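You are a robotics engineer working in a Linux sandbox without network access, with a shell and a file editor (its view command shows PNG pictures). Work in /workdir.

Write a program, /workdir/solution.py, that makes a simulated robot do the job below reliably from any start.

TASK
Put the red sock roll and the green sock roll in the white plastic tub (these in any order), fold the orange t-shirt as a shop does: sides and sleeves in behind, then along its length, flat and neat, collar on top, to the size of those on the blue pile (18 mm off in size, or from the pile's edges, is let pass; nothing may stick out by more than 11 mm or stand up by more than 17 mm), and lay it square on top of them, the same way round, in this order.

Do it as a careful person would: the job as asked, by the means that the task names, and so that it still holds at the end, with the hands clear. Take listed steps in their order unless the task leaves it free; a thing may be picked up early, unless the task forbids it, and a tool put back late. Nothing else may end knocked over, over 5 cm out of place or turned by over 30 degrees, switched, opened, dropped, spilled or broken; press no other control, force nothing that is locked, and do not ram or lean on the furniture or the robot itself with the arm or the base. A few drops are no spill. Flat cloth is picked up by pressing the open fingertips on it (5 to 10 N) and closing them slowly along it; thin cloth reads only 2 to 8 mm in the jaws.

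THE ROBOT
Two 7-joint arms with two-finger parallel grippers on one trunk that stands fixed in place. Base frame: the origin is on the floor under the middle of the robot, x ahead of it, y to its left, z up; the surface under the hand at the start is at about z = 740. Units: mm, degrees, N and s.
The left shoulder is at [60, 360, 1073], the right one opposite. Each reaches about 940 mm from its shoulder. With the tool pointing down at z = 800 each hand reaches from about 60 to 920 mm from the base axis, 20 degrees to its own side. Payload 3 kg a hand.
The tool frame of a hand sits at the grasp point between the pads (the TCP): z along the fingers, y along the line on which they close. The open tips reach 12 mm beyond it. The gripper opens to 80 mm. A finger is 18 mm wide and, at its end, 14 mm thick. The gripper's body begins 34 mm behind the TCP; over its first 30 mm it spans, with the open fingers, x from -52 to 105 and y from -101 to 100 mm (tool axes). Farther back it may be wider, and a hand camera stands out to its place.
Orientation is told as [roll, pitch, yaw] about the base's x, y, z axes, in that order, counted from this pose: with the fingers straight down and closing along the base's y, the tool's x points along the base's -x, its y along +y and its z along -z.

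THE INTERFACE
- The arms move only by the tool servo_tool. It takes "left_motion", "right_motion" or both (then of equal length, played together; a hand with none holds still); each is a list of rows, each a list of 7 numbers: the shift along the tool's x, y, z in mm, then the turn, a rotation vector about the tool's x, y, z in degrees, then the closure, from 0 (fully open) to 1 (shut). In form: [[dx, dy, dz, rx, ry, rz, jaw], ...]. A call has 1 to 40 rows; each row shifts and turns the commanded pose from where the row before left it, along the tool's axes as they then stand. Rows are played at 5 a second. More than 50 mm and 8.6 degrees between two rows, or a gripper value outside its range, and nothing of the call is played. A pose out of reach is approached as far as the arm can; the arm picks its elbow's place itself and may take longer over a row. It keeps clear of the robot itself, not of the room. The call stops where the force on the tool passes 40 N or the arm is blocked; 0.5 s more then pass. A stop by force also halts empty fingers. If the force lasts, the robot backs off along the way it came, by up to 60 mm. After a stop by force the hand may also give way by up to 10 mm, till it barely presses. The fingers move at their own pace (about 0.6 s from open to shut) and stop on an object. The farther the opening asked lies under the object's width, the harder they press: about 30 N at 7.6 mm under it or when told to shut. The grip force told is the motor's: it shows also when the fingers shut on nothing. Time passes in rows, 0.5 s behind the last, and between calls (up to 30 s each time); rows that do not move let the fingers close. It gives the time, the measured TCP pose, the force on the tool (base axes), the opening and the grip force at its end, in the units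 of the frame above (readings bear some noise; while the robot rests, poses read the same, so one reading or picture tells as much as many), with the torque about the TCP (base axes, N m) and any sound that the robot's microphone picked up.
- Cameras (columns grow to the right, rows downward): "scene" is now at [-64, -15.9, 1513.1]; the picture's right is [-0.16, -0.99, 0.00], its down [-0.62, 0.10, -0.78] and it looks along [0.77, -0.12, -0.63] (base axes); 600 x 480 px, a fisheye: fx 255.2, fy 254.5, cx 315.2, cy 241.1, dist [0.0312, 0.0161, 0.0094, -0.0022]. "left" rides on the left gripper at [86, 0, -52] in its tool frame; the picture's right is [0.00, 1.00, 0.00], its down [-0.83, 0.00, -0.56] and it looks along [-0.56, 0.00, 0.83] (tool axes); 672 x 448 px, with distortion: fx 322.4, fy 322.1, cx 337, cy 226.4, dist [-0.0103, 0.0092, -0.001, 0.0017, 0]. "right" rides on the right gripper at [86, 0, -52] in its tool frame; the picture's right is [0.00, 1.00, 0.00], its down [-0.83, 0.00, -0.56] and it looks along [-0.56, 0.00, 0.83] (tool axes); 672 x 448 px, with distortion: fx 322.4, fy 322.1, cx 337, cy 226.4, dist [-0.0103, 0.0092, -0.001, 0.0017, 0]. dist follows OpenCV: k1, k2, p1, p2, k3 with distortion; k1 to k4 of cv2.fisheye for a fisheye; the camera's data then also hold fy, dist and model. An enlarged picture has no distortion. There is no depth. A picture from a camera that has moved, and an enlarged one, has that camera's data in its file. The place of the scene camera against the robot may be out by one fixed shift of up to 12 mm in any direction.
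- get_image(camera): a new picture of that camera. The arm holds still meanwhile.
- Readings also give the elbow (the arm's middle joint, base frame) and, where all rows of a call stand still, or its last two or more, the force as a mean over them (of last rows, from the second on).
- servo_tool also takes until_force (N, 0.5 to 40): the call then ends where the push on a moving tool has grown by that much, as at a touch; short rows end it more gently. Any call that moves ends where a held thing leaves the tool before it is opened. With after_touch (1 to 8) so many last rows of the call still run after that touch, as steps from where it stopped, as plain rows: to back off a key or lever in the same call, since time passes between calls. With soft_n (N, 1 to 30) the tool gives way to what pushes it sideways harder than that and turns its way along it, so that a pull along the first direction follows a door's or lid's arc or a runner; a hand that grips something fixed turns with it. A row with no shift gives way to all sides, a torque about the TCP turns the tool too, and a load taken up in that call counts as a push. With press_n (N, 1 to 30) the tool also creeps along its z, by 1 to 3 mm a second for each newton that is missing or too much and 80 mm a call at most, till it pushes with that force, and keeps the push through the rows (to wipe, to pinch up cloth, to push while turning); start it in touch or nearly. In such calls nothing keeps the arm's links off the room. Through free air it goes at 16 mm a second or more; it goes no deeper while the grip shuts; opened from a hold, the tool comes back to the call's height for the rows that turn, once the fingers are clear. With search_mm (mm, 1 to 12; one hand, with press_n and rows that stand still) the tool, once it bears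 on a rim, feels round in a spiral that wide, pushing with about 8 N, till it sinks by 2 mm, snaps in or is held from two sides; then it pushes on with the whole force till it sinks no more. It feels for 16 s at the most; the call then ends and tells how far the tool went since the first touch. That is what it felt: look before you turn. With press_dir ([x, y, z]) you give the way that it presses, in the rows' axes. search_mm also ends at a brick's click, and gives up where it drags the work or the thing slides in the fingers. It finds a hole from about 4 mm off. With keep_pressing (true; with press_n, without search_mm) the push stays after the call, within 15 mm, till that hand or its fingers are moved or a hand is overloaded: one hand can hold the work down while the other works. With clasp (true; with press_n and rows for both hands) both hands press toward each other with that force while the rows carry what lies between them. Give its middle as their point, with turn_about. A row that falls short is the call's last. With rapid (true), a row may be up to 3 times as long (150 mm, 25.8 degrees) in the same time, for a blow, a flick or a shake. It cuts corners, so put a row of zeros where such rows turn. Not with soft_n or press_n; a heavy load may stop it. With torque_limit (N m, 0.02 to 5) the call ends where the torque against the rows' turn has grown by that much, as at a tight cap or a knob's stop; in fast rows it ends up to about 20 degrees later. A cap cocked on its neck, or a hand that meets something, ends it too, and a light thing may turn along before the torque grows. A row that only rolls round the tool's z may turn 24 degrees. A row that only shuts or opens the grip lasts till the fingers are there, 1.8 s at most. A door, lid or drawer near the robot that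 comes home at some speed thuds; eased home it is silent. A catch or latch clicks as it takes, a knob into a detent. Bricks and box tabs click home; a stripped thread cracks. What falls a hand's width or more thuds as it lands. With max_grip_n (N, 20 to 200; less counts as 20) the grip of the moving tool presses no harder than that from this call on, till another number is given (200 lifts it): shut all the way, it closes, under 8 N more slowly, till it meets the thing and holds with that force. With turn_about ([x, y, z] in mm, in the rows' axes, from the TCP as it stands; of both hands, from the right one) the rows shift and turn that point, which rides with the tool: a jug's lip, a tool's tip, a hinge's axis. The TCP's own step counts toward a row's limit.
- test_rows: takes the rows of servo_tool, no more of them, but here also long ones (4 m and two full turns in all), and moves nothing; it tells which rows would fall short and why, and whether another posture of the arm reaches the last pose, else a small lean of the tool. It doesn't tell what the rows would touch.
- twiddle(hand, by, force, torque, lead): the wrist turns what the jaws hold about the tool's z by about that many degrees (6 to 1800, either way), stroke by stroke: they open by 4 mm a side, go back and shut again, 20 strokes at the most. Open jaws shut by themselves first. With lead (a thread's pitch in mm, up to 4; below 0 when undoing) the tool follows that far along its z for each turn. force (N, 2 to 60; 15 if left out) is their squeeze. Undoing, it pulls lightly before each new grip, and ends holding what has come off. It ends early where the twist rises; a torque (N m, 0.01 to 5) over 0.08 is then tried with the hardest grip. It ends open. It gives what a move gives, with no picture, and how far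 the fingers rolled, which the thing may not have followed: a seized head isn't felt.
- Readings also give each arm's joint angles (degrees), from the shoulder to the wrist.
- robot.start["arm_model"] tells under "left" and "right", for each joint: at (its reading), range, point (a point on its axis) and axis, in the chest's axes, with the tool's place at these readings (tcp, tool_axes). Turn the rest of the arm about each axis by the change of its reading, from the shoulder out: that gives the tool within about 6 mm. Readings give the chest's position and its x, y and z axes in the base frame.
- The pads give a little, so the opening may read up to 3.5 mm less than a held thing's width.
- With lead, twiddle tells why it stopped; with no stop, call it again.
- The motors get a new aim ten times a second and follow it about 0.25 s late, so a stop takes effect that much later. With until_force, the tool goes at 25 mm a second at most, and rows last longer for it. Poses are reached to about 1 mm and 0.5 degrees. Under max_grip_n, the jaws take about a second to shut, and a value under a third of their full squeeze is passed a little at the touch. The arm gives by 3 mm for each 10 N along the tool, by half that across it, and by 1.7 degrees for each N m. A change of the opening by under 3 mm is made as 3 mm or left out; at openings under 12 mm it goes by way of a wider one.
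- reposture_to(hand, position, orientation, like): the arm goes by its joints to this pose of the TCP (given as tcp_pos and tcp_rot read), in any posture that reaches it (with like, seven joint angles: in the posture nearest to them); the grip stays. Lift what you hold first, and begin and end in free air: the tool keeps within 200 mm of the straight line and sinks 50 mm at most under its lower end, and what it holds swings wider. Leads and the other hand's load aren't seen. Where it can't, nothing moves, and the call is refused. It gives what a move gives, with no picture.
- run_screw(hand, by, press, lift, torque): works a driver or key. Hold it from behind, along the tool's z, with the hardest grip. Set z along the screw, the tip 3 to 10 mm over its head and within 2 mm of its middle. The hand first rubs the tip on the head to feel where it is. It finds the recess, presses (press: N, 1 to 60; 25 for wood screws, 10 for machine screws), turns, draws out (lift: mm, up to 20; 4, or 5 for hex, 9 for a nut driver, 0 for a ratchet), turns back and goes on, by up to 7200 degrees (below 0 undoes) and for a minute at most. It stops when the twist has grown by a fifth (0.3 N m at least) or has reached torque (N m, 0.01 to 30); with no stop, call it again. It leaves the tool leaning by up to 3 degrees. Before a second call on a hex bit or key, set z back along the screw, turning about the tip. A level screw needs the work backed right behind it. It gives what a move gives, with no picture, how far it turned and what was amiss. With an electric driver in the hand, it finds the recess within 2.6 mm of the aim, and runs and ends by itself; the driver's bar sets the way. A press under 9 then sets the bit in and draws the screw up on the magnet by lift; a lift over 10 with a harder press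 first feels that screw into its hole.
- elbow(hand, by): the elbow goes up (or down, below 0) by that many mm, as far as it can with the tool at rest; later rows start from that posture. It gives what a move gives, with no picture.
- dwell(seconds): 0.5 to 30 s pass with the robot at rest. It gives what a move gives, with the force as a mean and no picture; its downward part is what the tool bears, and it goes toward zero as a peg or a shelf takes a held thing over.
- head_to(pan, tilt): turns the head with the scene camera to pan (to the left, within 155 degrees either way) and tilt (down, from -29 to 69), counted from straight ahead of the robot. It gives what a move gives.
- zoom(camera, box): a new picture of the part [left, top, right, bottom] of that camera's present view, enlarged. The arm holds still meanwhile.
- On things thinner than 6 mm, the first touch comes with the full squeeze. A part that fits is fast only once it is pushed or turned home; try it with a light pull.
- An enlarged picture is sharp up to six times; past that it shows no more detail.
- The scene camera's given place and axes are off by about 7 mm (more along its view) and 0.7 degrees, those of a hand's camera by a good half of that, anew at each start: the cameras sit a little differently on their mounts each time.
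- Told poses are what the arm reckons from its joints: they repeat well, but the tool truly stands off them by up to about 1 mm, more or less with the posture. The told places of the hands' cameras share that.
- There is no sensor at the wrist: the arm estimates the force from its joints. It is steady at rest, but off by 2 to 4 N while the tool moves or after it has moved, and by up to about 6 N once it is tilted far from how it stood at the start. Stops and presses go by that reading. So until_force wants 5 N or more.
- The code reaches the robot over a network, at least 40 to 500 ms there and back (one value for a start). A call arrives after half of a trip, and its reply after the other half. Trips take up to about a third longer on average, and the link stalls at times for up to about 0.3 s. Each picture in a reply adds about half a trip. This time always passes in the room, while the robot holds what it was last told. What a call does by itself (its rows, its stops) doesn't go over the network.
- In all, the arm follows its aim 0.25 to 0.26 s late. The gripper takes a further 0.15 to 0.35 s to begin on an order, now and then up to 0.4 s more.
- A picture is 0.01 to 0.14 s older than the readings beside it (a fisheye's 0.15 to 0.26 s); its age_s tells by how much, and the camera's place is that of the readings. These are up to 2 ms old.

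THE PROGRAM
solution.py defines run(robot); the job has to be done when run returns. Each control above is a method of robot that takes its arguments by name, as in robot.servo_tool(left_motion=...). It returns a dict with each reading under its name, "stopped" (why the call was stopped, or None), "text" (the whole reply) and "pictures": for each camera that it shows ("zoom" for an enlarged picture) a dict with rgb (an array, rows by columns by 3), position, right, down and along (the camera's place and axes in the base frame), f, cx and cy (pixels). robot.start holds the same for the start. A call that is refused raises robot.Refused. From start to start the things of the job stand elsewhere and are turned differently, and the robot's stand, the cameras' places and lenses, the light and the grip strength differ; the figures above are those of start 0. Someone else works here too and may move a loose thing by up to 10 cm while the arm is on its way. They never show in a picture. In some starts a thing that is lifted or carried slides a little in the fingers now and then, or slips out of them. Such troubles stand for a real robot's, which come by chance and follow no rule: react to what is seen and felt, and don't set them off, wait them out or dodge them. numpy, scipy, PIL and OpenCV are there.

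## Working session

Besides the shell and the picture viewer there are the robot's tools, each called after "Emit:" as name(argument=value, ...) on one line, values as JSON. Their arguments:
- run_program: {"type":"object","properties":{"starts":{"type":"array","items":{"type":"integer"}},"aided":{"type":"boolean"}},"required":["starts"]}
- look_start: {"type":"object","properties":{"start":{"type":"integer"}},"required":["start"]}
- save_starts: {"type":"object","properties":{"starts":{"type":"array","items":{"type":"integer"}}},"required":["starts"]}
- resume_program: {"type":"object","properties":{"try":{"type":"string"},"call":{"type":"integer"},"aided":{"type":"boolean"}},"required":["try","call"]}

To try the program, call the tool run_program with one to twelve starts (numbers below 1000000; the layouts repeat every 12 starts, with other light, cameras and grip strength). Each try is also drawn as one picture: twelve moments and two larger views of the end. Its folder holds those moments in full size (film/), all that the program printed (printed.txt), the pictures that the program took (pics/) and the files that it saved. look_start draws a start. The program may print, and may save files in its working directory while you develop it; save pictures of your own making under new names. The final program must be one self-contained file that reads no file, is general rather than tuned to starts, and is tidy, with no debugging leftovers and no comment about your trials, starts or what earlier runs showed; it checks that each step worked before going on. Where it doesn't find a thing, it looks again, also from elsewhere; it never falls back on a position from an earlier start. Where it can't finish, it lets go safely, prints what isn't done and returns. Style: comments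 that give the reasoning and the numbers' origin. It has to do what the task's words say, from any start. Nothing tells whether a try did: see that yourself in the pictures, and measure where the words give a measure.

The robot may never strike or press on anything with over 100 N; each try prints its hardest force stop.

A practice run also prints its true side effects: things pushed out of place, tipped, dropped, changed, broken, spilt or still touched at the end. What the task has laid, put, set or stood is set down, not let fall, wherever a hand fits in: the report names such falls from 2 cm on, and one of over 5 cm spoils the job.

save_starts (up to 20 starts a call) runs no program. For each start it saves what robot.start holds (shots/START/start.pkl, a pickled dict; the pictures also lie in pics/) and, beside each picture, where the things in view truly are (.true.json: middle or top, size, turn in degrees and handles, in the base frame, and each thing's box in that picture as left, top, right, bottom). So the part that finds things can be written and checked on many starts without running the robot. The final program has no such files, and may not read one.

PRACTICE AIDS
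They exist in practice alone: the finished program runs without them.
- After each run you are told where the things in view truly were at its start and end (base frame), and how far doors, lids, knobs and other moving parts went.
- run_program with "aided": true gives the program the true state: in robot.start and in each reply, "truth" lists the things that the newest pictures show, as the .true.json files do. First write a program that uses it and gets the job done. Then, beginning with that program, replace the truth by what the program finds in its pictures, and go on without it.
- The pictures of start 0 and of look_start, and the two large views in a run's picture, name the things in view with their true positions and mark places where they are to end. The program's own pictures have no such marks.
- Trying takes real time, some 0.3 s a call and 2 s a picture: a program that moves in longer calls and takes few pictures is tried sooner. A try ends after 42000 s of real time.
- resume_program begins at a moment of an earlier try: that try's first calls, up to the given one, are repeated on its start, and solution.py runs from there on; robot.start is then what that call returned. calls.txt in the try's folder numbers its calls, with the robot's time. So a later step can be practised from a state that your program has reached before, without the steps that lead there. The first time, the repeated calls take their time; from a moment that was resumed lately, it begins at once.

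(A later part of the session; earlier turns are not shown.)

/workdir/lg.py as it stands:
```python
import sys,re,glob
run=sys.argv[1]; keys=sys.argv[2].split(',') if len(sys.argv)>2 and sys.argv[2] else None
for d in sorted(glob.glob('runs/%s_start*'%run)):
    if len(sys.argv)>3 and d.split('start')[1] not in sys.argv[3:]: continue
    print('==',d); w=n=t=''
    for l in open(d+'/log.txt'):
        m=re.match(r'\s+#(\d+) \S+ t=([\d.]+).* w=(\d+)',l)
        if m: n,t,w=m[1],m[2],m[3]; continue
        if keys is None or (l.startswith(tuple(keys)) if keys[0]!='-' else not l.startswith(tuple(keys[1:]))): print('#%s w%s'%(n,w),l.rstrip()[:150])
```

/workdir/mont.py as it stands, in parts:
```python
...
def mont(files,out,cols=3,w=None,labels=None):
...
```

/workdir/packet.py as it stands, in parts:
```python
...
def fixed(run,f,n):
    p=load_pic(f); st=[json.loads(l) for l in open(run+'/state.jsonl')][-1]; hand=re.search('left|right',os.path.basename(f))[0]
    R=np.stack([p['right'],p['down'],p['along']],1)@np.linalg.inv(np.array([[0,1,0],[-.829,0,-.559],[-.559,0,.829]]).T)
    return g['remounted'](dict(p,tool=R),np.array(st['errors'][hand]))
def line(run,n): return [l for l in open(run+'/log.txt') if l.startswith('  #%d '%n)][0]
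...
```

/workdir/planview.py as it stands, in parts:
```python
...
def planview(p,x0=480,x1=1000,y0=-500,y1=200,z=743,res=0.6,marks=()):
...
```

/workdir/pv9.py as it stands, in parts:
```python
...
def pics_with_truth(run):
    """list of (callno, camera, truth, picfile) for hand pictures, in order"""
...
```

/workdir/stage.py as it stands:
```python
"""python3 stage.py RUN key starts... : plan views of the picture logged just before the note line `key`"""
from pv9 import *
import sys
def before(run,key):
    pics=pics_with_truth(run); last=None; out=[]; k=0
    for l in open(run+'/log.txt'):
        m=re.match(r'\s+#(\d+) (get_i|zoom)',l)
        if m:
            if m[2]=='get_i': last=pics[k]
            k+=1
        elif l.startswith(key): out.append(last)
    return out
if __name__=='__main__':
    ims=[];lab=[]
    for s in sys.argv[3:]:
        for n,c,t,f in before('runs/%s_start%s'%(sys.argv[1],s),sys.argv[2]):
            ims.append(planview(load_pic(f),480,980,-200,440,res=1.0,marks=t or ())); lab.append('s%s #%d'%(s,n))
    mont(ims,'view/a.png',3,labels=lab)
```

View /workdir/view/a.png

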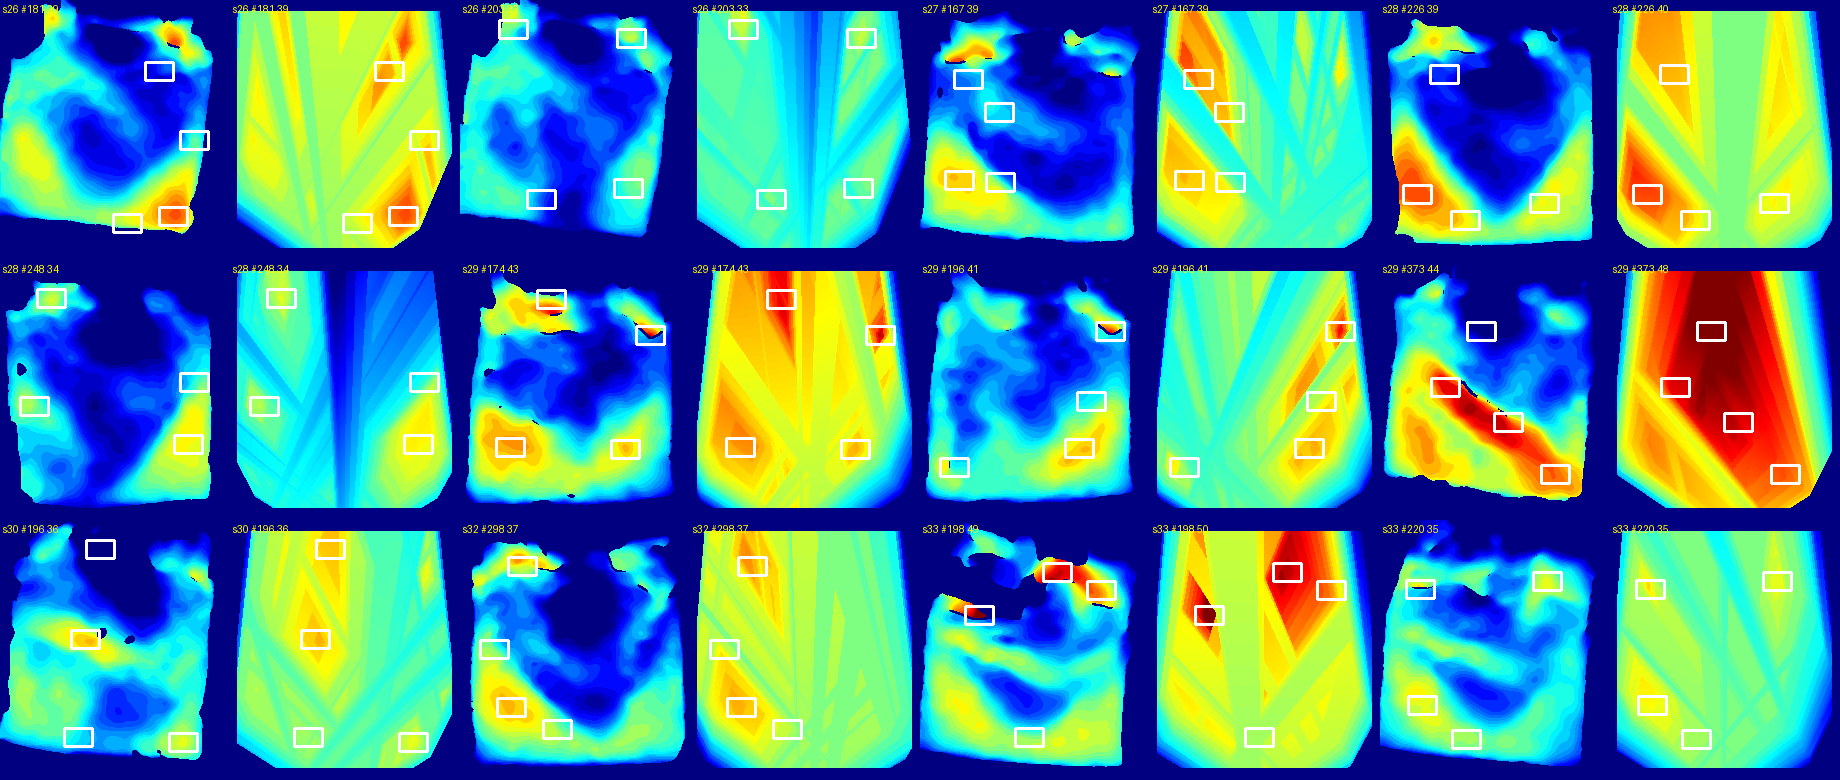

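```bash
cd /workdir && cat t_true.py | head -50; python3 t_true.py 027; python3 lg.py 027 "neat,square,stacked" | cut -c1-150 | awk '/==/{print;c=0;next} /neat/{n=$0} /stacked/{s=$0} /square/{c++; if(c<=2){print s; print n; print}}'
```

```text
import sys,re,ast,numpy as np,glob
run=sys.argv[1]
for d in sorted(glob.glob('runs/%s_start*'%run)):
    L=open(d+'/log.txt').read().split('\n')
    last=None;k=0
    for l in L:
        if 'TRUTH' in l and 'BLUE' in l and 'CORNERS' in l: last=l
        if l.startswith('stacked') and last:
            k+=1
            if len(sys.argv)<3 and k>1: break
            C=np.array(ast.literal_eval(re.search(r'CORNERS (\[\[.*?\]\])',last)[1]))[:,:2]
            m=re.search(r'BLUE (\[.*?\]) (\S+)',last); c=np.array(ast.literal_eval(m[1])); yaw=float(m[2])
            yaw=(yaw+45)%90-45
            h=np.array([np.cos(np.radians(yaw)),np.sin(np.radians(yaw))]); a=np.array([-h[1],h[0]])
            Q=np.c_[(C-c)@h,(C-c)@a]
            print(d[-7:],'yaw %.1f'%yaw,'top',int(re.search(r' top (\d+)',last)[1])-781,np.round(Q).astype(int).tolist(), 'far %+.0f near %+.0f left %+.0f right %+.0f'%(Q[:,0].max()-122,-Q[:,0].min()-122,Q[:,1].max()-107.5,-Q[:,1].min()-107.5))
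start24 yaw 4.0 top 54 [[130, 75], [-104, 110], [-116, -113], [90, -100]] far +8 near -6 left +3 right +6
start26 yaw 7.0 top 46 [[142, 83], [-83, 130], [-105, -78], [116, -96]] far +20 near -17 left +23 right -12
start27 yaw 5.0 top 41 [[128, 83], [-102, 114], [-116, -101], [110, -113]] far +6 near -6 left +7 right +5
start28 yaw 4.0 top 44 [[119, 100], [-115, 101], [-110, -104], [124, -85]] far +2 near -7 left -6 right -4
start29 yaw 5.0 top 40 [[121, 89], [-110, 110], [-108, -102], [115, -81]] far -1 near -12 left +2 right -6
start30 yaw 3.0 top 37 [[134, 83], [-97, 113], [-112, -90], [117, -93]] far +12 near -10 left +6 right -14
start32 yaw 3.0 top 41 [[145, 80], [-72, 109], [-88, -92], [127, -93]] far +23 near -34 left +1 right -15
start33 yaw 5.0 top 65 [[132, 65], [-98, 120], [-121, -91], [102, -103]] far +10 near -1 left +12 right -4
start34 yaw 3.0 top 39 [[-109, 117], [-125, -87], [113, -103], [130, 74]] far +8 near +3 left +9 right -4
start35 yaw 5.0 top 32 [[117, 95], [-115, 106], [-116, -110], [118, -103]] far -4 near -6 left -1 right +3
== runs/027_start24
== runs/027_start25
== runs/027_start26
#175 w6372 stacked [[ 687.8 -197. ] -0.6 232x213] [[ 674.7 -208.9] 5.9 231x210] 128.0
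#175 w6372 neat [[ 687.8 -197. ] -0.6 232x213] 226.886 208.426 3.18 8.445
#175 w6372 square [16.0, 16.0, -11.0, -5.0] -6.503 0.099
== runs/027_start27
#161 w6522 stacked [[ 684.9 -208.5] 2.5 236x221] [[ 681.1 -211.8] 4.8 231x208] 0.0
#161 w6522 neat [[ 684.9 -208.5] 2.5 236x221] 230.607 214.49 4.362 19.214
#161 w6522 square [4.0, 10.0, -5.0, 2.0] -2.219 0.099
#191 w7314 stacked [[ 686.4 -208.2] 1.5 238x217] [[ 681.1 -211.8] 4.8 231x208] 0.0
#191 w7314 neat [[ 686.4 -208.2] 1.5 238x217] 231.236 212.907 5.426 14.817
#191 w7314 square [7.0, 10.0, -5.0, 2.0] -3.256 0.098
== runs/027_start28
#220 w9536 stacked [[ 678.3 -210.6] 5.4 245x212] [[ 676.  -213.9] 4.9 232x209] 0.0
#220 w9536 neat [[ 678.3 -210.6] 5.4 245x212] 240.312 209.665 3.271 10.417
#220 w9536 square [4.0, 3.0, -0.0, -4.0] 0.541 0.096
== runs/027_start29
#168 w6127 stacked [[ 684.1 -201.2] 4.6 242x213] [[ 680.3 -206.4] 4.6 233x209] 15.0
#168 w6127 neat [[ 684.1 -201.2] 4.6 242x213] 238.941 205.957 5.861 12.769
#168 w6127 square [5.0, 5.0, -3.0, -6.0] -0.037 0.1
#367 w15656 stacked [[ 686.1 -209.5] -0.7 241x212] [[ 677.1 -213.4] 3.4 232x208] 0.0
#367 w15656 neat [[ 686.1 -209.5] -0.7 241x212] 229.2 207.642 9.525 10.275
#367 w15656 square [12.0, 7.0, -4.0, -4.0] -4.025 0.09
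== runs/027_start30
#190 w6544 stacked [[ 697.8 -195. ] 0.0 234x212] [[ 689.5 -201.2] 4.1 231x205] 0.0
#190 w6544 neat [[ 697.8 -195. ] 0.0 234x212] 231.75 207.0 3.0 6.0
#190 w6544 square [10.0, 12.0, -7.0, -3.0] -4.086 0.093
#234 w7780 stacked [[ 697.8 -194.2] 0.0 237x210] [[ 689.5 -201.2] 4.1 231x205] 0.0
#234 w7780 neat [[ 697.8 -194.2] 0.0 237x210] 234.75 207.0 3.0 7.5
#234 w7780 square [12.0, 11.0, -6.0, -4.0] -4.086 0.093
== runs/027_start31
== runs/027_start32
#169 w7001 stacked [[ 715.  -209.2] 0.0 232x213] [[ 686.1 -212.7] 2.6 230x206] 1137.0
#169 w7001 neat [[ 715.  -209.2] 0.0 232x213] 226.5 208.5 4.5 13.5
#169 w7001 square [26.0, 5.0, -32.0, -5.0] -2.559 0.095
#292 w13226 stacked [[ 686.3 -215.9] 2.6 237x223] [[ 686.4 -212.2] 3.0 232x207] 0.0
#292 w13226 neat [[ 686.3 -215.9] 2.6 237x223] 229.518 217.72 6.52 12.435
#292 w13226 square [-2.0, 1.0, -2.0, 8.0] -0.397 0.1
== runs/027_start33
#192 w8650 stacked [[ 689.5 -183.8] 0.0 244x213] [[ 684.1 -189.5] 4.6 231x208] 0.0
#192 w8650 neat [[ 689.5 -183.8] 0.0 244x213] 234.75 208.5 8.25 21.0
#192 w8650 square [12.0, 13.0, 0.0, -2.0] -4.574 0.064
== runs/027_start34
#322 w7892 stacked [[ 676.1 -185.1] -2.7 247x209] [[ 672.9 -191.5] 2.8 229x205] 0.0
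#322 w7892 neat [[ 676.1 -185.1] -2.7 247x209] 240.729 205.198 4.495 10.559
#322 w7892 square [10.0, 7.0, 3.0, -4.0] -5.542 0.1
#366 w8851 stacked [[ 677.9 -182.8] -1.0 251x210] [[ 672.9 -191.5] 2.8 229x205] 0.0
#366 w8851 neat [[ 677.9 -182.8] -1.0 251x210] 240.957 205.509 9.215 11.159
#366 w8851 square [14.0, 9.0, 3.0, -5.0] -3.787 0.1
== runs/027_start35
#179 w6192 stacked [[ 680.3 -200.2] 5.4 243x222] [[ 677.4 -203. ] 5.6 231x208] 0.0
#179 w6192 neat [[ 680.3 -200.2] 5.4 243x222] 239.778 218.009 2.053 14.688
#179 w6192 square [4.0, 6.0, -2.0, 2.0] -0.201 0.083
```

```bash
cd /workdir && cat > t_cmp.py <<'EOF'
from packet import *
ims=[];lab=[]
run='runs/028_start34'; P=pics_with_truth(run); k=P.index(before(run,'side')[0]); n,c,t,f=P[k-1]
st=[json.loads(l) for l in open(run+'/state.jsonl')][-1]; m=st['boxes']['pile'][0]
im=planview(fixed(run,f,n),m[0]-140,m[0]+150,m[1]-135,m[1]+135,z=776,res=0.62); ims.append(cv2.convertScaleAbs(im,alpha=1.6)); lab.append('blue')
for s,i in ((27,-1),(28,0),(29,0),(30,-1),(32,1),(34,-1),(35,0)):
    run='runs/027_start%d'%s; n,c,t,f=before(run,'stacked')[i]; l=line(run,n); m=ast.literal_eval(re.search(r'BLUE (\[.*?\]) (\S+)',l)[1])
    ims.append(planview(fixed(run,f,n),m[0]-140,m[0]+150,m[1]-135,m[1]+135,z=797,res=0.62)); lab.append('s%d'%s)
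mont(ims,'view/a.png',4,labels=lab)
EOF
python3 t_cmp.py
```

```text
(no output)
```

View /workdir/view/a.png

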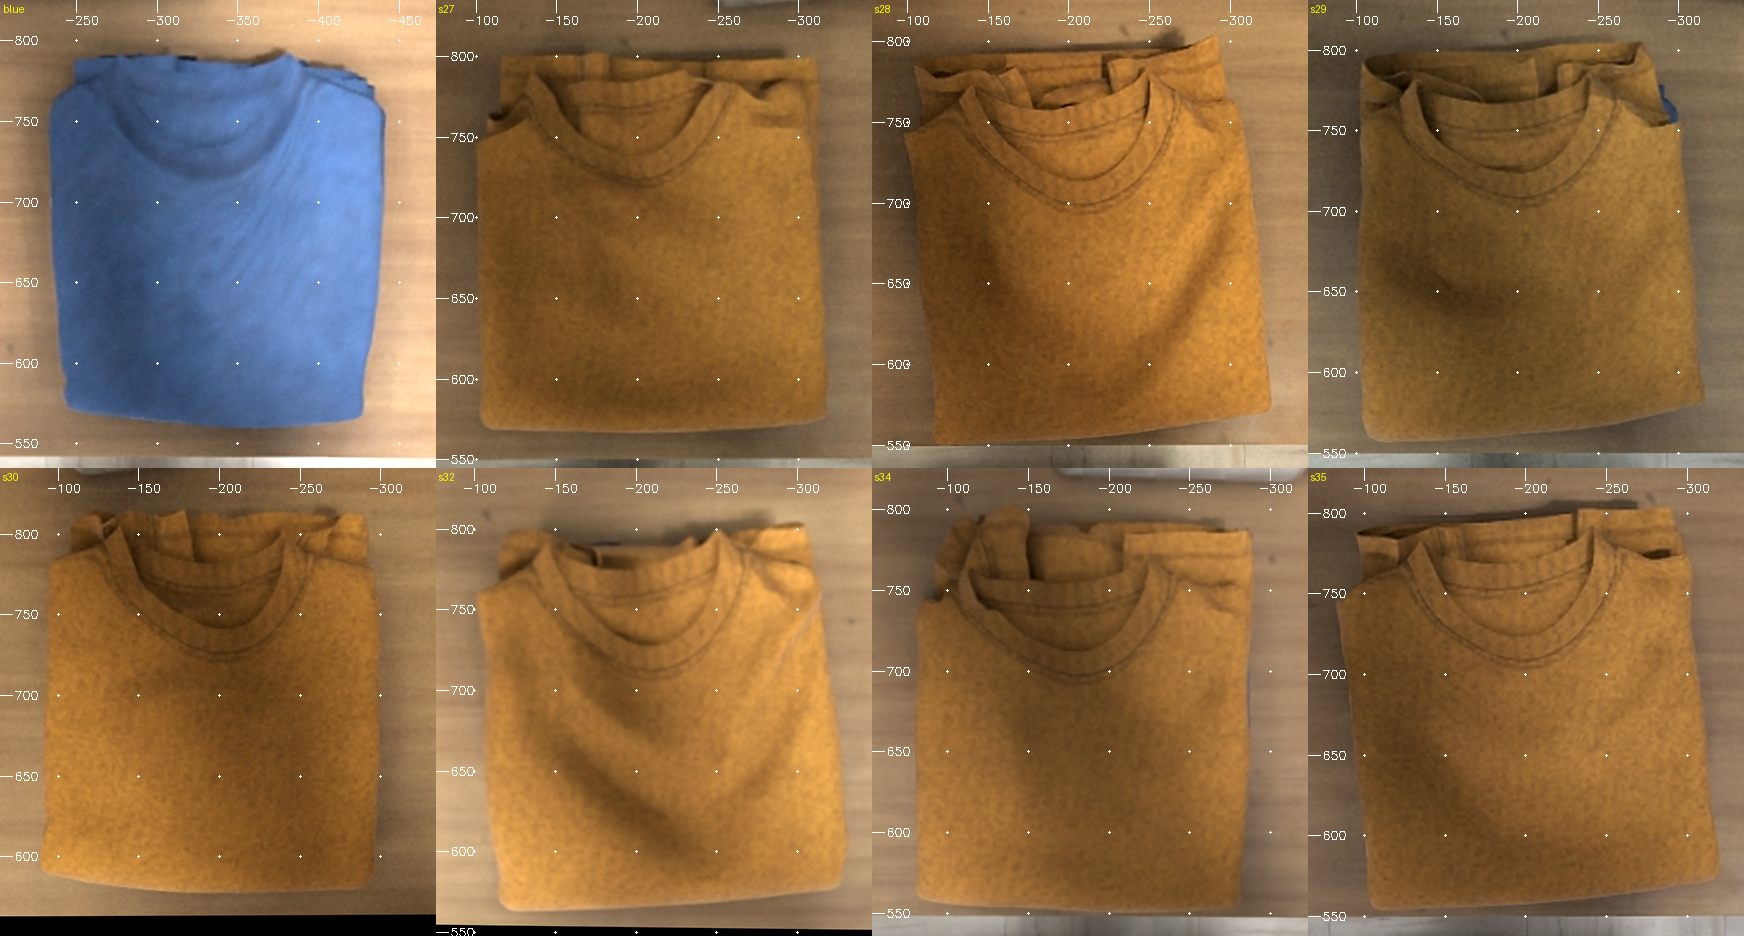

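```bash
cd /workdir && python3 lg.py 027 "packet,laying,behind,pile,collar" 26 27 28 29 30 32 33 35| cut -c1-220 | awk '/==/{print;c=0;next} {if(c<1)print} /laying/{c++}'; awk '/^laying/{c++} c==1' runs/027_start32/log.txt | head -6 | cut -c1-420;  awk '/^laying/{c++} c==1' runs/027_start27/log.txt | head -6 | cut -c1-420; cat src/g_cloth.py
```

```text
== runs/027_start26
#131 w4863 collar [[651.2 -16.5] 90.0 m0.0]
#133 w4934 collar [[651.2 -18. ] 90.0 m0.0]
#153 w5202 pile [[ 674.7 -208.9] 5.9 231x210] [[ 680.6 -212.8] 3.0 232x210] 0.1 0.022
#158 w5233 packet [[654.6 106.9] 90.8 253x213] [-105.0, -104.0] [106.0, 101.0] [211.0, 205.0] [[-106.0, 122.0], [-122.0, 122.0], [-111.0, 125.0], [-123.0, 123.0]
#167 w5639 behind 0.0
#168 w5655 behind 0.0
#168 w5655 laying 122.544 -124.799 196.343 60.843 60.843
== runs/027_start27
#117 w4245 collar [[654.2 -21. ] 90.0 m0.0]
#119 w4321 collar [[654.2 -18. ] 90.0 m0.0]
#139 w4748 pile [[ 681.1 -211.8] 4.8 231x208] [[ 684.  -211.7] 3.0 231x207] 0.099 0.025
#144 w4779 packet [[657.3 110. ] 92.8 248x217] [-108.0, -103.0] [100.0, 107.0] [208.0, 209.0] [[-110.0, 120.0], [-117.0, 122.0], [-112.0, 123.0], [-115.0, 119.0]
#153 w5201 behind 0.0
#154 w5212 behind 0.0
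#154 w5212 laying 121.74 -127.74 198.48 62.98 62.98
== runs/027_start28
#175 w7845 collar [[652.8 -16.5] 90.0 m0.0]
#177 w7907 collar [[652.8 -18. ] 90.0 m0.0]
#198 w8375 pile [[ 676.  -213.9] 4.9 232x209] [[ 676.1 -212.2] 3.0 231x208] 0.1 0.042
#203 w8400 packet [[654.4 111.3] 90.6 250x209] [-103.0, -103.0] [103.0, 100.0] [205.0, 203.0] [[-117.0, 117.0], [-123.0, 120.0], [-112.0, 123.0], [-114.0, 120.0]
#212 w8909 behind 0.0
#213 w8921 behind 0.0
#213 w8921 laying 120.863 -129.253 199.116 63.616 63.616
== runs/027_start29
#124 w4639 collar [[654.2 -13.5] 90.0 m0.0]
#126 w4714 collar [[654.2 -13.5] 90.0 m0.0]
#146 w5010 pile [[ 680.3 -206.4] 4.6 233x209] [[ 681.6 -207.7] 3.0 232x208] 0.1 0.027
#151 w5045 packet [[658.3 111.3] 90.5 247x210] [-102.0, -103.0] [104.0, 101.0] [206.0, 204.0] [[-105.0, 117.0], [-122.0, 120.0], [-108.0, 122.0], [-116.0, 120.0]
#160 w5600 behind 0.0
#161 w5605 behind 0.0
#161 w5605 laying 120.86 -124.708 194.568 59.068 59.068
== runs/027_start30
#146 w5007 collar [[649.  -6.] 90.0 m0.0]
#148 w5074 collar [[649.  -6.] 90.0 m0.0]
#168 w5379 pile [[ 689.5 -201.2] 4.1 231x205] [[ 685.5 -199.1] 3.0 230x206] 0.1 0.022
#173 w5410 packet [[649.6 119. ] 91.0 249x213] [-106.0, -98.0] [103.0, 102.0] [209.0, 200.0] [[-109.0, 114.0], [-125.0, 117.0], [-111.0, 123.0], [-121.0, 119.0],
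#182 w6020 behind 0.0
#183 w6037 behind 0.0
#183 w6037 laying 119.253 -124.922 193.175 57.675 57.675
== runs/027_start32
#125 w5186 collar [[652. -18.] 90.0 m0.0]
#127 w5254 collar [[652. -18.] 90.0 m0.0]
#147 w5705 pile [[ 686.2 -212.7] 2.6 230x206] [[ 684.  -211.2] 3.0 231x206] 0.1 0.021
#152 w5732 packet [[654.8 107.8] 92.1 250x210] [-104.0, -100.0] [99.0, 105.0] [204.0, 205.0] [[-109.0, 112.0], [-119.0, 119.0], [-113.0, 123.0], [-115.0, 123.0],
#161 w6177 behind 0.0
#162 w6185 behind 0.0
#162 w6185 laying 123.071 -125.592 197.663 62.163 62.163
== runs/027_start33
#132 w5812 collar [[619.    4.5] 90.0 m0.0]
#134 w5927 collar [[619.    4.5] 90.0 m0.0]
#154 w6292 pile [[ 684.1 -189.5] 4.6 231x208] [[ 685.5 -190.2] 3.0 232x209] 0.1 0.022
#159 w6322 packet [[622.8 131.3] 86.6 248x217] [-108.0, -103.0] [106.0, 106.0] [214.0, 209.0] [[-103.0, 109.0], [-110.0, 114.0], [-107.0, 119.0], [-114.0, 123.0]
#168 w6921 behind 0.907
#169 w6959 behind 0.001
#175 w7332 packet [[637.3 107.8] 87.1 235x216] [-107.0, -104.0] [102.0, 108.0] [208.0, 212.0] [[-101.0, 103.0], [-114.0, 108.0], [-105.0, 114.0], [-113.0, 116.0]
#184 w7860 behind 0.0
#185 w7890 behind 0.0
#185 w7890 laying 113.596 -117.448 166.044 30.544 30.544
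== runs/027_start35
#135 w4429 collar [[661.8 -12. ] 90.0 m0.0]
#137 w4481 collar [[661.8 -10.5] 90.0 m0.0]
#157 w4935 pile [[ 677.4 -203. ] 5.6 231x208] [[ 678.8 -204.4] 3.0 231x208] 0.1 0.027
#162 w4962 packet [[664.1 113.5] 90.5 246x219] [-108.0, -104.0] [107.0, 107.0] [215.0, 212.0] [[-112.0, 119.0], [-123.0, 120.0], [-108.0, 121.0], [-121.0, 118.0]
#171 w5400 behind 0.0
#172 w5408 behind 0.0
#172 w5408 laying 119.558 -124.002 192.56 57.06 57.06
laying 123.071 -125.592 197.663 62.163 62.163
  #163 servo t=400.8(+5.4) w=6460 18r  L[ 541 -130 1011][  0 -28 -94] w5.3 F[ 0 -2 -1] e[ 319  361 1272] R[ 542 -305 1011][-1  3 99] w6.8 F[0 0 0] e[ 105 -357 1397] 
  #164 servo t=411.8(+11.0) w=6971 24r  L[ 790 -118  922][ 11 -46 -99] w56.4 F[2 1 0] e[ 375  273 1087] R[ 798 -294  927][13  1 99] w55.8 F[ 2 -1  0] e[ 369 -326 1174] 
  #165 servo t=413.2(+1.4) w=6975 4r  L[788  11 923][ 11 -46 -99] w56.4 F[ 2  1 -1] e[ 379  399 1130] R[ 798 -424  927][13  0 99] w55.8 F[ 1 -2 -2] e[ 368 -376 1182] 
  #166 repos t=416.4(+3.2) w=6984 left [ 500  540 1042][0 0 0] e[  78  380 1399] q[-11 -11 -11 135  -2  55 -20] 
  #167 repos t=419.5(+3.1) w=6992 right [ 500 -541 1042][0 0 0] e[  76 -384 1398] q[ -6 -11 -16 135  -4  55 -19] 
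laying 121.74 -127.74 198.48 62.98 62.98
  #155 servo t=364.4(+4.9) w=5808 18r  L[ 533 -134 1012][  0 -28 -93] w3.8 F[ 0 -1  2] e[ 313  357 1280] R[ 542 -312 1012][  0   4 101] w6.8 F[0 2 0] e[ 104 -358 1397] 
  #156 servo t=371.0(+6.6) w=6491 24r  L[ 784 -109  924][  5 -44 -95] w56.0 F[-1  0  2] e[ 376  278 1090] R[ 797 -291  927][ 13   2 101] w56.0 F[-1  2  1] e[ 366 -322 1181] 
  #157 servo t=372.6(+1.6) w=6495 4r  L[784  20 923][  5 -45 -95] w56.0 F[-1  0  0] e[ 379  403 1128] R[ 797 -422  927][ 13   2 101] w56.0 F[-2  2  0] e[ 366 -371 1187] 
  #158 repos t=376.6(+4.0) w=6505 left [ 501  540 1042][0 0 0] e[  79  379 1398] q[-11 -10 -10 135  -2  55 -21] 
  #159 repos t=379.7(+3.1) w=6513 right [ 499 -539 1041][0 0 0] e[  74 -387 1398] q[ -3 -11 -19 135  -4  55 -19] 


# ---------------------------------------------------------------- handling cloth

PINCH_FORCE = 8.0                             # flat cloth wants 5 to 10 N
PINCH = 40.0                                  # opening that gathers a ridge of 20 mm between the pads
RIDGE = PINCH / 2
LOOSE = 48.0                                  # opening that lets a bunch of cloth go
AJAR = 16.0                                   # and one that just frees a ridge
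LAYING_CANT, STROKE = 21.0, 45.0              # let go upright, a pinched edge stays standing or rolls back
PLY = 0.95                                    # what each ply of cloth adds to the reading of shut jaws


def pinch_pose(cell, hand, xy, ridge, opening=PINCH, slack=0.0, level=TABLE):
    """The best pose that pinches up a ridge with about that bearing at the flat point xy.

    The hand leans where reach or the things on the table ask for it, rather about the line of
    closing than along it, since both tips should touch.
    """
    options = [(abs(tilt) + 3 * abs(cant) + 0.8 * abs(off) + 0.1 * abs(yaw - ridge), yaw, tilt, cant)
               for off in np.arange(-slack, slack + 1, 10.0) for k in range(-2, 3)
               for yaw in [ridge + off + 180 * k] if yaw_fits(hand, xy, yaw)
               for tilt in range(-36, 21, 4) for cant in (-12, -6, 0, 6, 12)]
    for _, yaw, tilt, cant in sorted(options):
        p = touching(pose(xy, level, yaw, opening, tilt * heading(yaw) + cant * across(heading(yaw))), level)
        if wrist_distance(hand, p) <= WRIST_REACH and clearance(p, cell.obstacles()) >= 5:
            return p
    raise Trouble("the %s hand cannot pinch at %s" % (hand, np.round(xy)))


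def pinch(cell, plies=4, **grips):
    """Press the open tips on the cloth and shut them. A hand that caught too little tries again, wider and slower.

    A ridge of both the shirt's front and back has four plies. Held by one of them, the other would slide askew.
    """
    arms = cell.arms

    def above(height, speed):
        return {**{h: drawn_back(p, height) for h, p in grips.items()}, "speed": speed}

    arms.must(above(85, ROW_SHIFT), above(35, 25), above(8, 14))
    used = {}
    for closing_rows, wider in ((1, 8.0), (3, 18.0), (3, None)):
        here = {h: arms.at(h) for h in grips}
        used.update({h: p[6] for h, p in here.items()})
        # Pressing creeps at 16 mm a second or more. Seven rows cover the last 8 mm and build up the force.
        if not arms.go({**here, "rows": 7}, {**{h: changed(p, opening=SHUT) for h, p in here.items()}, "rows": closing_rows},
                       press_n=PINCH_FORCE):
            arms.go({h: changed(arms.at(h), opening=SHUT) for h in grips})
        least = (plies - 1) * PLY if wider else 0.0
        grips = {h: p for h, p in grips.items() if not arms.holds(h) or arms.width(h) < least}
        if not grips:
            return used
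        if wider:
            opened_wider = {h: changed(arms.at(h), opening=min(p[6] + wider, OPEN)) for h, p in grips.items()}
            arms.go({h: drawn_back(changed(p, opening=SHUT), 4) for h, p in opened_wider.items()},
                    {h: drawn_back(p, 4) for h, p in opened_wider.items()}, {h: drawn_back(p, 8) for h, p in opened_wider.items()})
    raise Trouble("a pinch caught no cloth")


def pinch_tip(cell, hand, tip, inward):
    """Take a corner of the shirt, with the ridge running into the cloth."""
    ridge = -90 * SIDE[hand] + wrap(bearing(inward) + 90 * SIDE[hand])
    pinch(cell, **{hand: pinch_pose(cell, hand, tip + 17 * inward, ridge, 46.0, slack=40.0)})


def carry(cell, *legs, **options):
    """Move hands that hold the shirt, and make sure that they still do."""
    holding = [h for h in HANDS if cell.arms.holds(h)]
    done = cell.arms.go(*legs, **options)
    if not all(cell.arms.holds(h) for h in holding if cell.arms.opening[h] == SHUT):
        raise Trouble("the shirt slipped out of the fingers")
    if not done and not options:
        raise Trouble("a move with the shirt was cut short: %s" % (cell.arms.now["stopped"] or "out of reach"))
    return done


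def release(poses):
    """The legs that let the cloth go at these poses and rise from it."""
    loose = {h: changed(p, opening=LOOSE) for h, p in poses.items() if h in HANDS}
    return [loose, {**{h: changed(p, z=p[2] + 40) for h, p in loose.items()}, "speed": 20},
            {h: changed(p, z=max(p[2] + 60, CLEAR)) for h, p in loose.items()}]


def canted(leg, forward, share=1.0):
    """The leg with the wrists leading that way, which tips the pinched edge forward."""
    return {**leg, **{h: changed(leg[h], lean=leg[h][4:6] - share * LAYING_CANT * forward) for h in HANDS}}


def lay_off(leg, forward):
    """The legs that let a fold's edge go from canted hands, so that it falls that way.

    As the fingers open, the hands move on, and the rear finger, which is the higher one, strokes the edge down.
    """
    ajar = {h: changed(leg[h], opening=AJAR) for h in HANDS}
    wide = {h: changed(p, xy=p[:2] + STROKE * forward, opening=AJAR + 40) for h, p in ajar.items()}
    return [ajar, {**wide, "rows": 3}, {**{h: changed(p, z=p[2] + 40) for h, p in wide.items()}, "speed": 16},
            {h: changed(p, z=p[2] + 105) for h, p in wide.items()}]


def keep_one(cell):
    """Open and park the hands, but for one that has hold of the shirt. Returns that hand, or None."""
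    arms = cell.arms
    kept = next((h for h in HANDS if arms.holds(h)), None)
    arms.go({h: changed(arms.at(h), opening=OPEN) for h in HANDS if h != kept})
    if kept:
        cell.travel(**{OTHER[kept]: cell.parked(OTHER[kept])})
    else:
        cell.rest()
    return kept


def look(cell, hand, y, z=TABLE + 3):
    return Sight(cell.view(hand, y), z, cell.front + 4)
```

```bash
cd /workdir && for r in 025 027; do for d in runs/${r}_start*; do awk -v d=$d '/^laying/{c=3;next} c>0{c--; if(c==1){match($0,/\(\+[0-9.]+\)/); t=substr($0,RSTART,RLENGTH); print d, t, substr($0,index($0,"r  L")-2,150)}} /^square/{print "      ",$0}' $d/log.txt | awk '/runs/{print;k=0;next} k++==0'; done; done | cut -c1-200
```

```text
runs/025_start12 (+0.0)   #186 zoom t=401.9(+0.0) w=7046 scene TRUTH [[497, -184, 1013], [512, -270, 1017], [526, -171, 935], [552, -262, 916], [495, -224, 1006]] top 1037 op
       square 6.523 0.067
runs/025_start13 (+0.0)   #186 zoom t=464.6(+0.0) w=7692 scene TRUTH [[496, -186, 1006], [509, -288, 1016], [521, -197, 936], [555, -275, 930], [491, -230, 1006]] top 1037 op
       square 14.929 0.098
runs/025_start14 (+0.0)   #174 zoom t=438.8(+0.0) w=7837 scene TRUTH [[500, -182, 989], [501, -266, 1007], [518, -175, 933], [556, -254, 902], [506, -226, 987]] top 1035 open
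       square 7.951 0.048
runs/025_start15 (+0.0)   #189 zoom t=439.6(+0.0) w=8081 scene TRUTH [[548, -167, 1008], [527, -285, 1013], [528, -184, 922], [563, -271, 909], [504, -211, 996]] top 1023 ope
       square 13.425 0.071
runs/025_start16 (+0.0)   #174 zoom t=393.1(+0.0) w=6958 scene TRUTH [[492, -194, 1015], [502, -289, 1017], [516, -196, 941], [543, -283, 939], [491, -234, 1013]] top 1037 op
       square 12.135 0.099
runs/025_start17 (+0.0)   #174 zoom t=367.0(+0.0) w=6469 scene TRUTH [[498, -185, 1017], [519, -304, 1021], [508, -193, 940], [544, -274, 930], [498, -241, 1018]] top 1036 op
       square 9.372 0.09
runs/025_start18 (+0.0)   #184 zoom t=394.6(+0.0) w=6845 scene TRUTH [[530, -213, 1008], [513, -263, 1011], [536, -166, 947], [569, -226, 949], [519, -228, 1000]] top 1035 op
       square 7.812 0.1
runs/025_start19 (+0.0)   #185 zoom t=396.7(+0.0) w=7158 scene TRUTH [[500, -183, 1003], [512, -278, 1011], [515, -187, 936], [558, -267, 910], [507, -220, 998]] top 1035 ope
       square 7.085 0.1
runs/025_start20 (+0.0)   #182 zoom t=382.2(+0.0) w=6929 scene TRUTH [[500, -178, 1017], [510, -288, 1018], [474, -269, 887], [573, -233, 850], [480, -318, 927]] top 1028 ope
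       square 20.794 0.036
runs/025_start21 (+0.0)   #199 zoom t=458.5(+0.0) w=7573 scene TRUTH [[506, -181, 989], [518, -285, 1019], [524, -181, 937], [550, -282, 919], [499, -220, 1002]] top 1031 ope
       square 12.581 0.054
runs/025_start22 (+0.0)   #183 zoom t=413.1(+0.0) w=7320 scene TRUTH [[498, -199, 1019], [513, -257, 1025], [514, -183, 942], [546, -273, 920], [499, -223, 1015]] top 1039 op
       square 9.802 0.099
runs/027_start24 (+6.0) 25r  L[ 795 -101  924][  9 -45 -97] w55.6 F[ 0  1 -1] e[ 377  286 1094] R[ 805 -283  926][ 11   3 100] w56.3 F[ 0 -2 -1] e[ 368 -321 1176] 
runs/027_start26 (+11.0) 23r  L[ 773 -107  924][  0 -42 -92] w56.1 F[0 0 0] e[ 375  279 1096] R[ 790 -287  926][ 15   1 102] w55.7 F[-1  2 -2] e[ 366 -322 1179] 
       square [16.0, 16.0, -11.0, -5.0] -6.503 0.099
runs/027_start27 (+6.6) 24r  L[ 784 -109  924][  5 -44 -95] w56.0 F[-1  0  2] e[ 376  278 1090] R[ 797 -291  927][ 13   2 101] w56.0 F[-1  2  1] e[ 366 -322 1181] 
       square [4.0, 10.0, -5.0, 2.0] -2.219 0.099
runs/027_start28 (+10.4) 24r  L[ 779 -111  922][  4 -44 -94] w55.6 F[ 1 -1  0] e[ 376  279 1092] R[ 792 -293  925][ 14   0 102] w56.2 F[-1  0 -1] e[ 366 -324 1182] 
       square [4.0, 3.0, -0.0, -4.0] 0.541 0.096
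runs/027_start29 (+5.4) 23r  L[ 779 -104  924][  2 -43 -93] w55.9 F[ 0  0 -3] e[ 377  282 1093] R[ 793 -288  927][ 14   2 101] w55.9 F[ 1 -2  2] e[ 368 -323 1176] 
       square [5.0, 5.0, -3.0, -6.0] -0.037 0.1
runs/027_start29 (+11.0) 24r  L[ 783 -114  923][  6 -44 -97] w56.6 F[-1 -1 -2] e[ 375  275 1093] R[ 792 -296  926][ 15   3 100] w56.4 F[ 1 -2  1] e[ 368 -325 1174] 
       square [12.0, 7.0, -4.0, -4.0] -4.025 0.09
runs/027_start30 (+5.8) 23r  L[ 788 -102  923][  6 -44 -96] w55.7 F[-1  0 -2] e[ 376  280 1093] R[ 799 -282  926][ 12   1 100] w55.4 F[ 0 -1 -2] e[ 366 -320 1179] 
       square [10.0, 12.0, -7.0, -3.0] -4.086 0.093
runs/027_start32 (+11.0) 24r  L[ 790 -118  922][ 11 -46 -99] w56.4 F[2 1 0] e[ 375  273 1087] R[ 798 -294  927][13  1 99] w55.8 F[ 2 -1  0] e[ 369 -326 1174] 
       square [26.0, 5.0, -32.0, -5.0] -2.559 0.095
runs/027_start32 (+11.1) 24r  L[ 791 -114  924][ 12 -46 -99] w56.1 F[ 1  2 -2] e[ 376  280 1090] R[ 799 -296  926][12  1 99] w56.4 F[ 2 -1 -3] e[ 367 -327 1180] 
       square [-2.0, 1.0, -2.0, 8.0] -0.397 0.1
runs/027_start33 (+10.0) 21r  L[757 -92 925][ -7 -39 -90] w56.4 F[ 0 -1 -1] e[ 376  285 1103] R[ 768 -268  926][ 20  -3 100] w56.4 F[ 1 -1 -3] e[ 366 -321 1179] 
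       square [12.0, 13.0, 0.0, -2.0] -4.574 0.064
runs/027_start34 (+10.1) 23r  L[775 -96 926][  1 -42 -95] w56.2 F[ 0  0 -2] e[ 377  285 1098] R[ 782 -273  927][17 -3 99] w55.7 F[ 0  0 -1] e[ 368 -323 1174] 
       square [10.0, 7.0, 3.0, -4.0] -5.542 0.1
runs/027_start35 (+10.2) 23r  L[ 773 -100  924][ -1 -41 -92] w55.9 F[1 0 0] e[ 376  283 1099] R[ 788 -286  927][ 16   5 103] w56.2 F[-3  1 -1] e[ 366 -317 1178] 
       square [4.0, 6.0, -2.0, 2.0] -0.201 0.083
```

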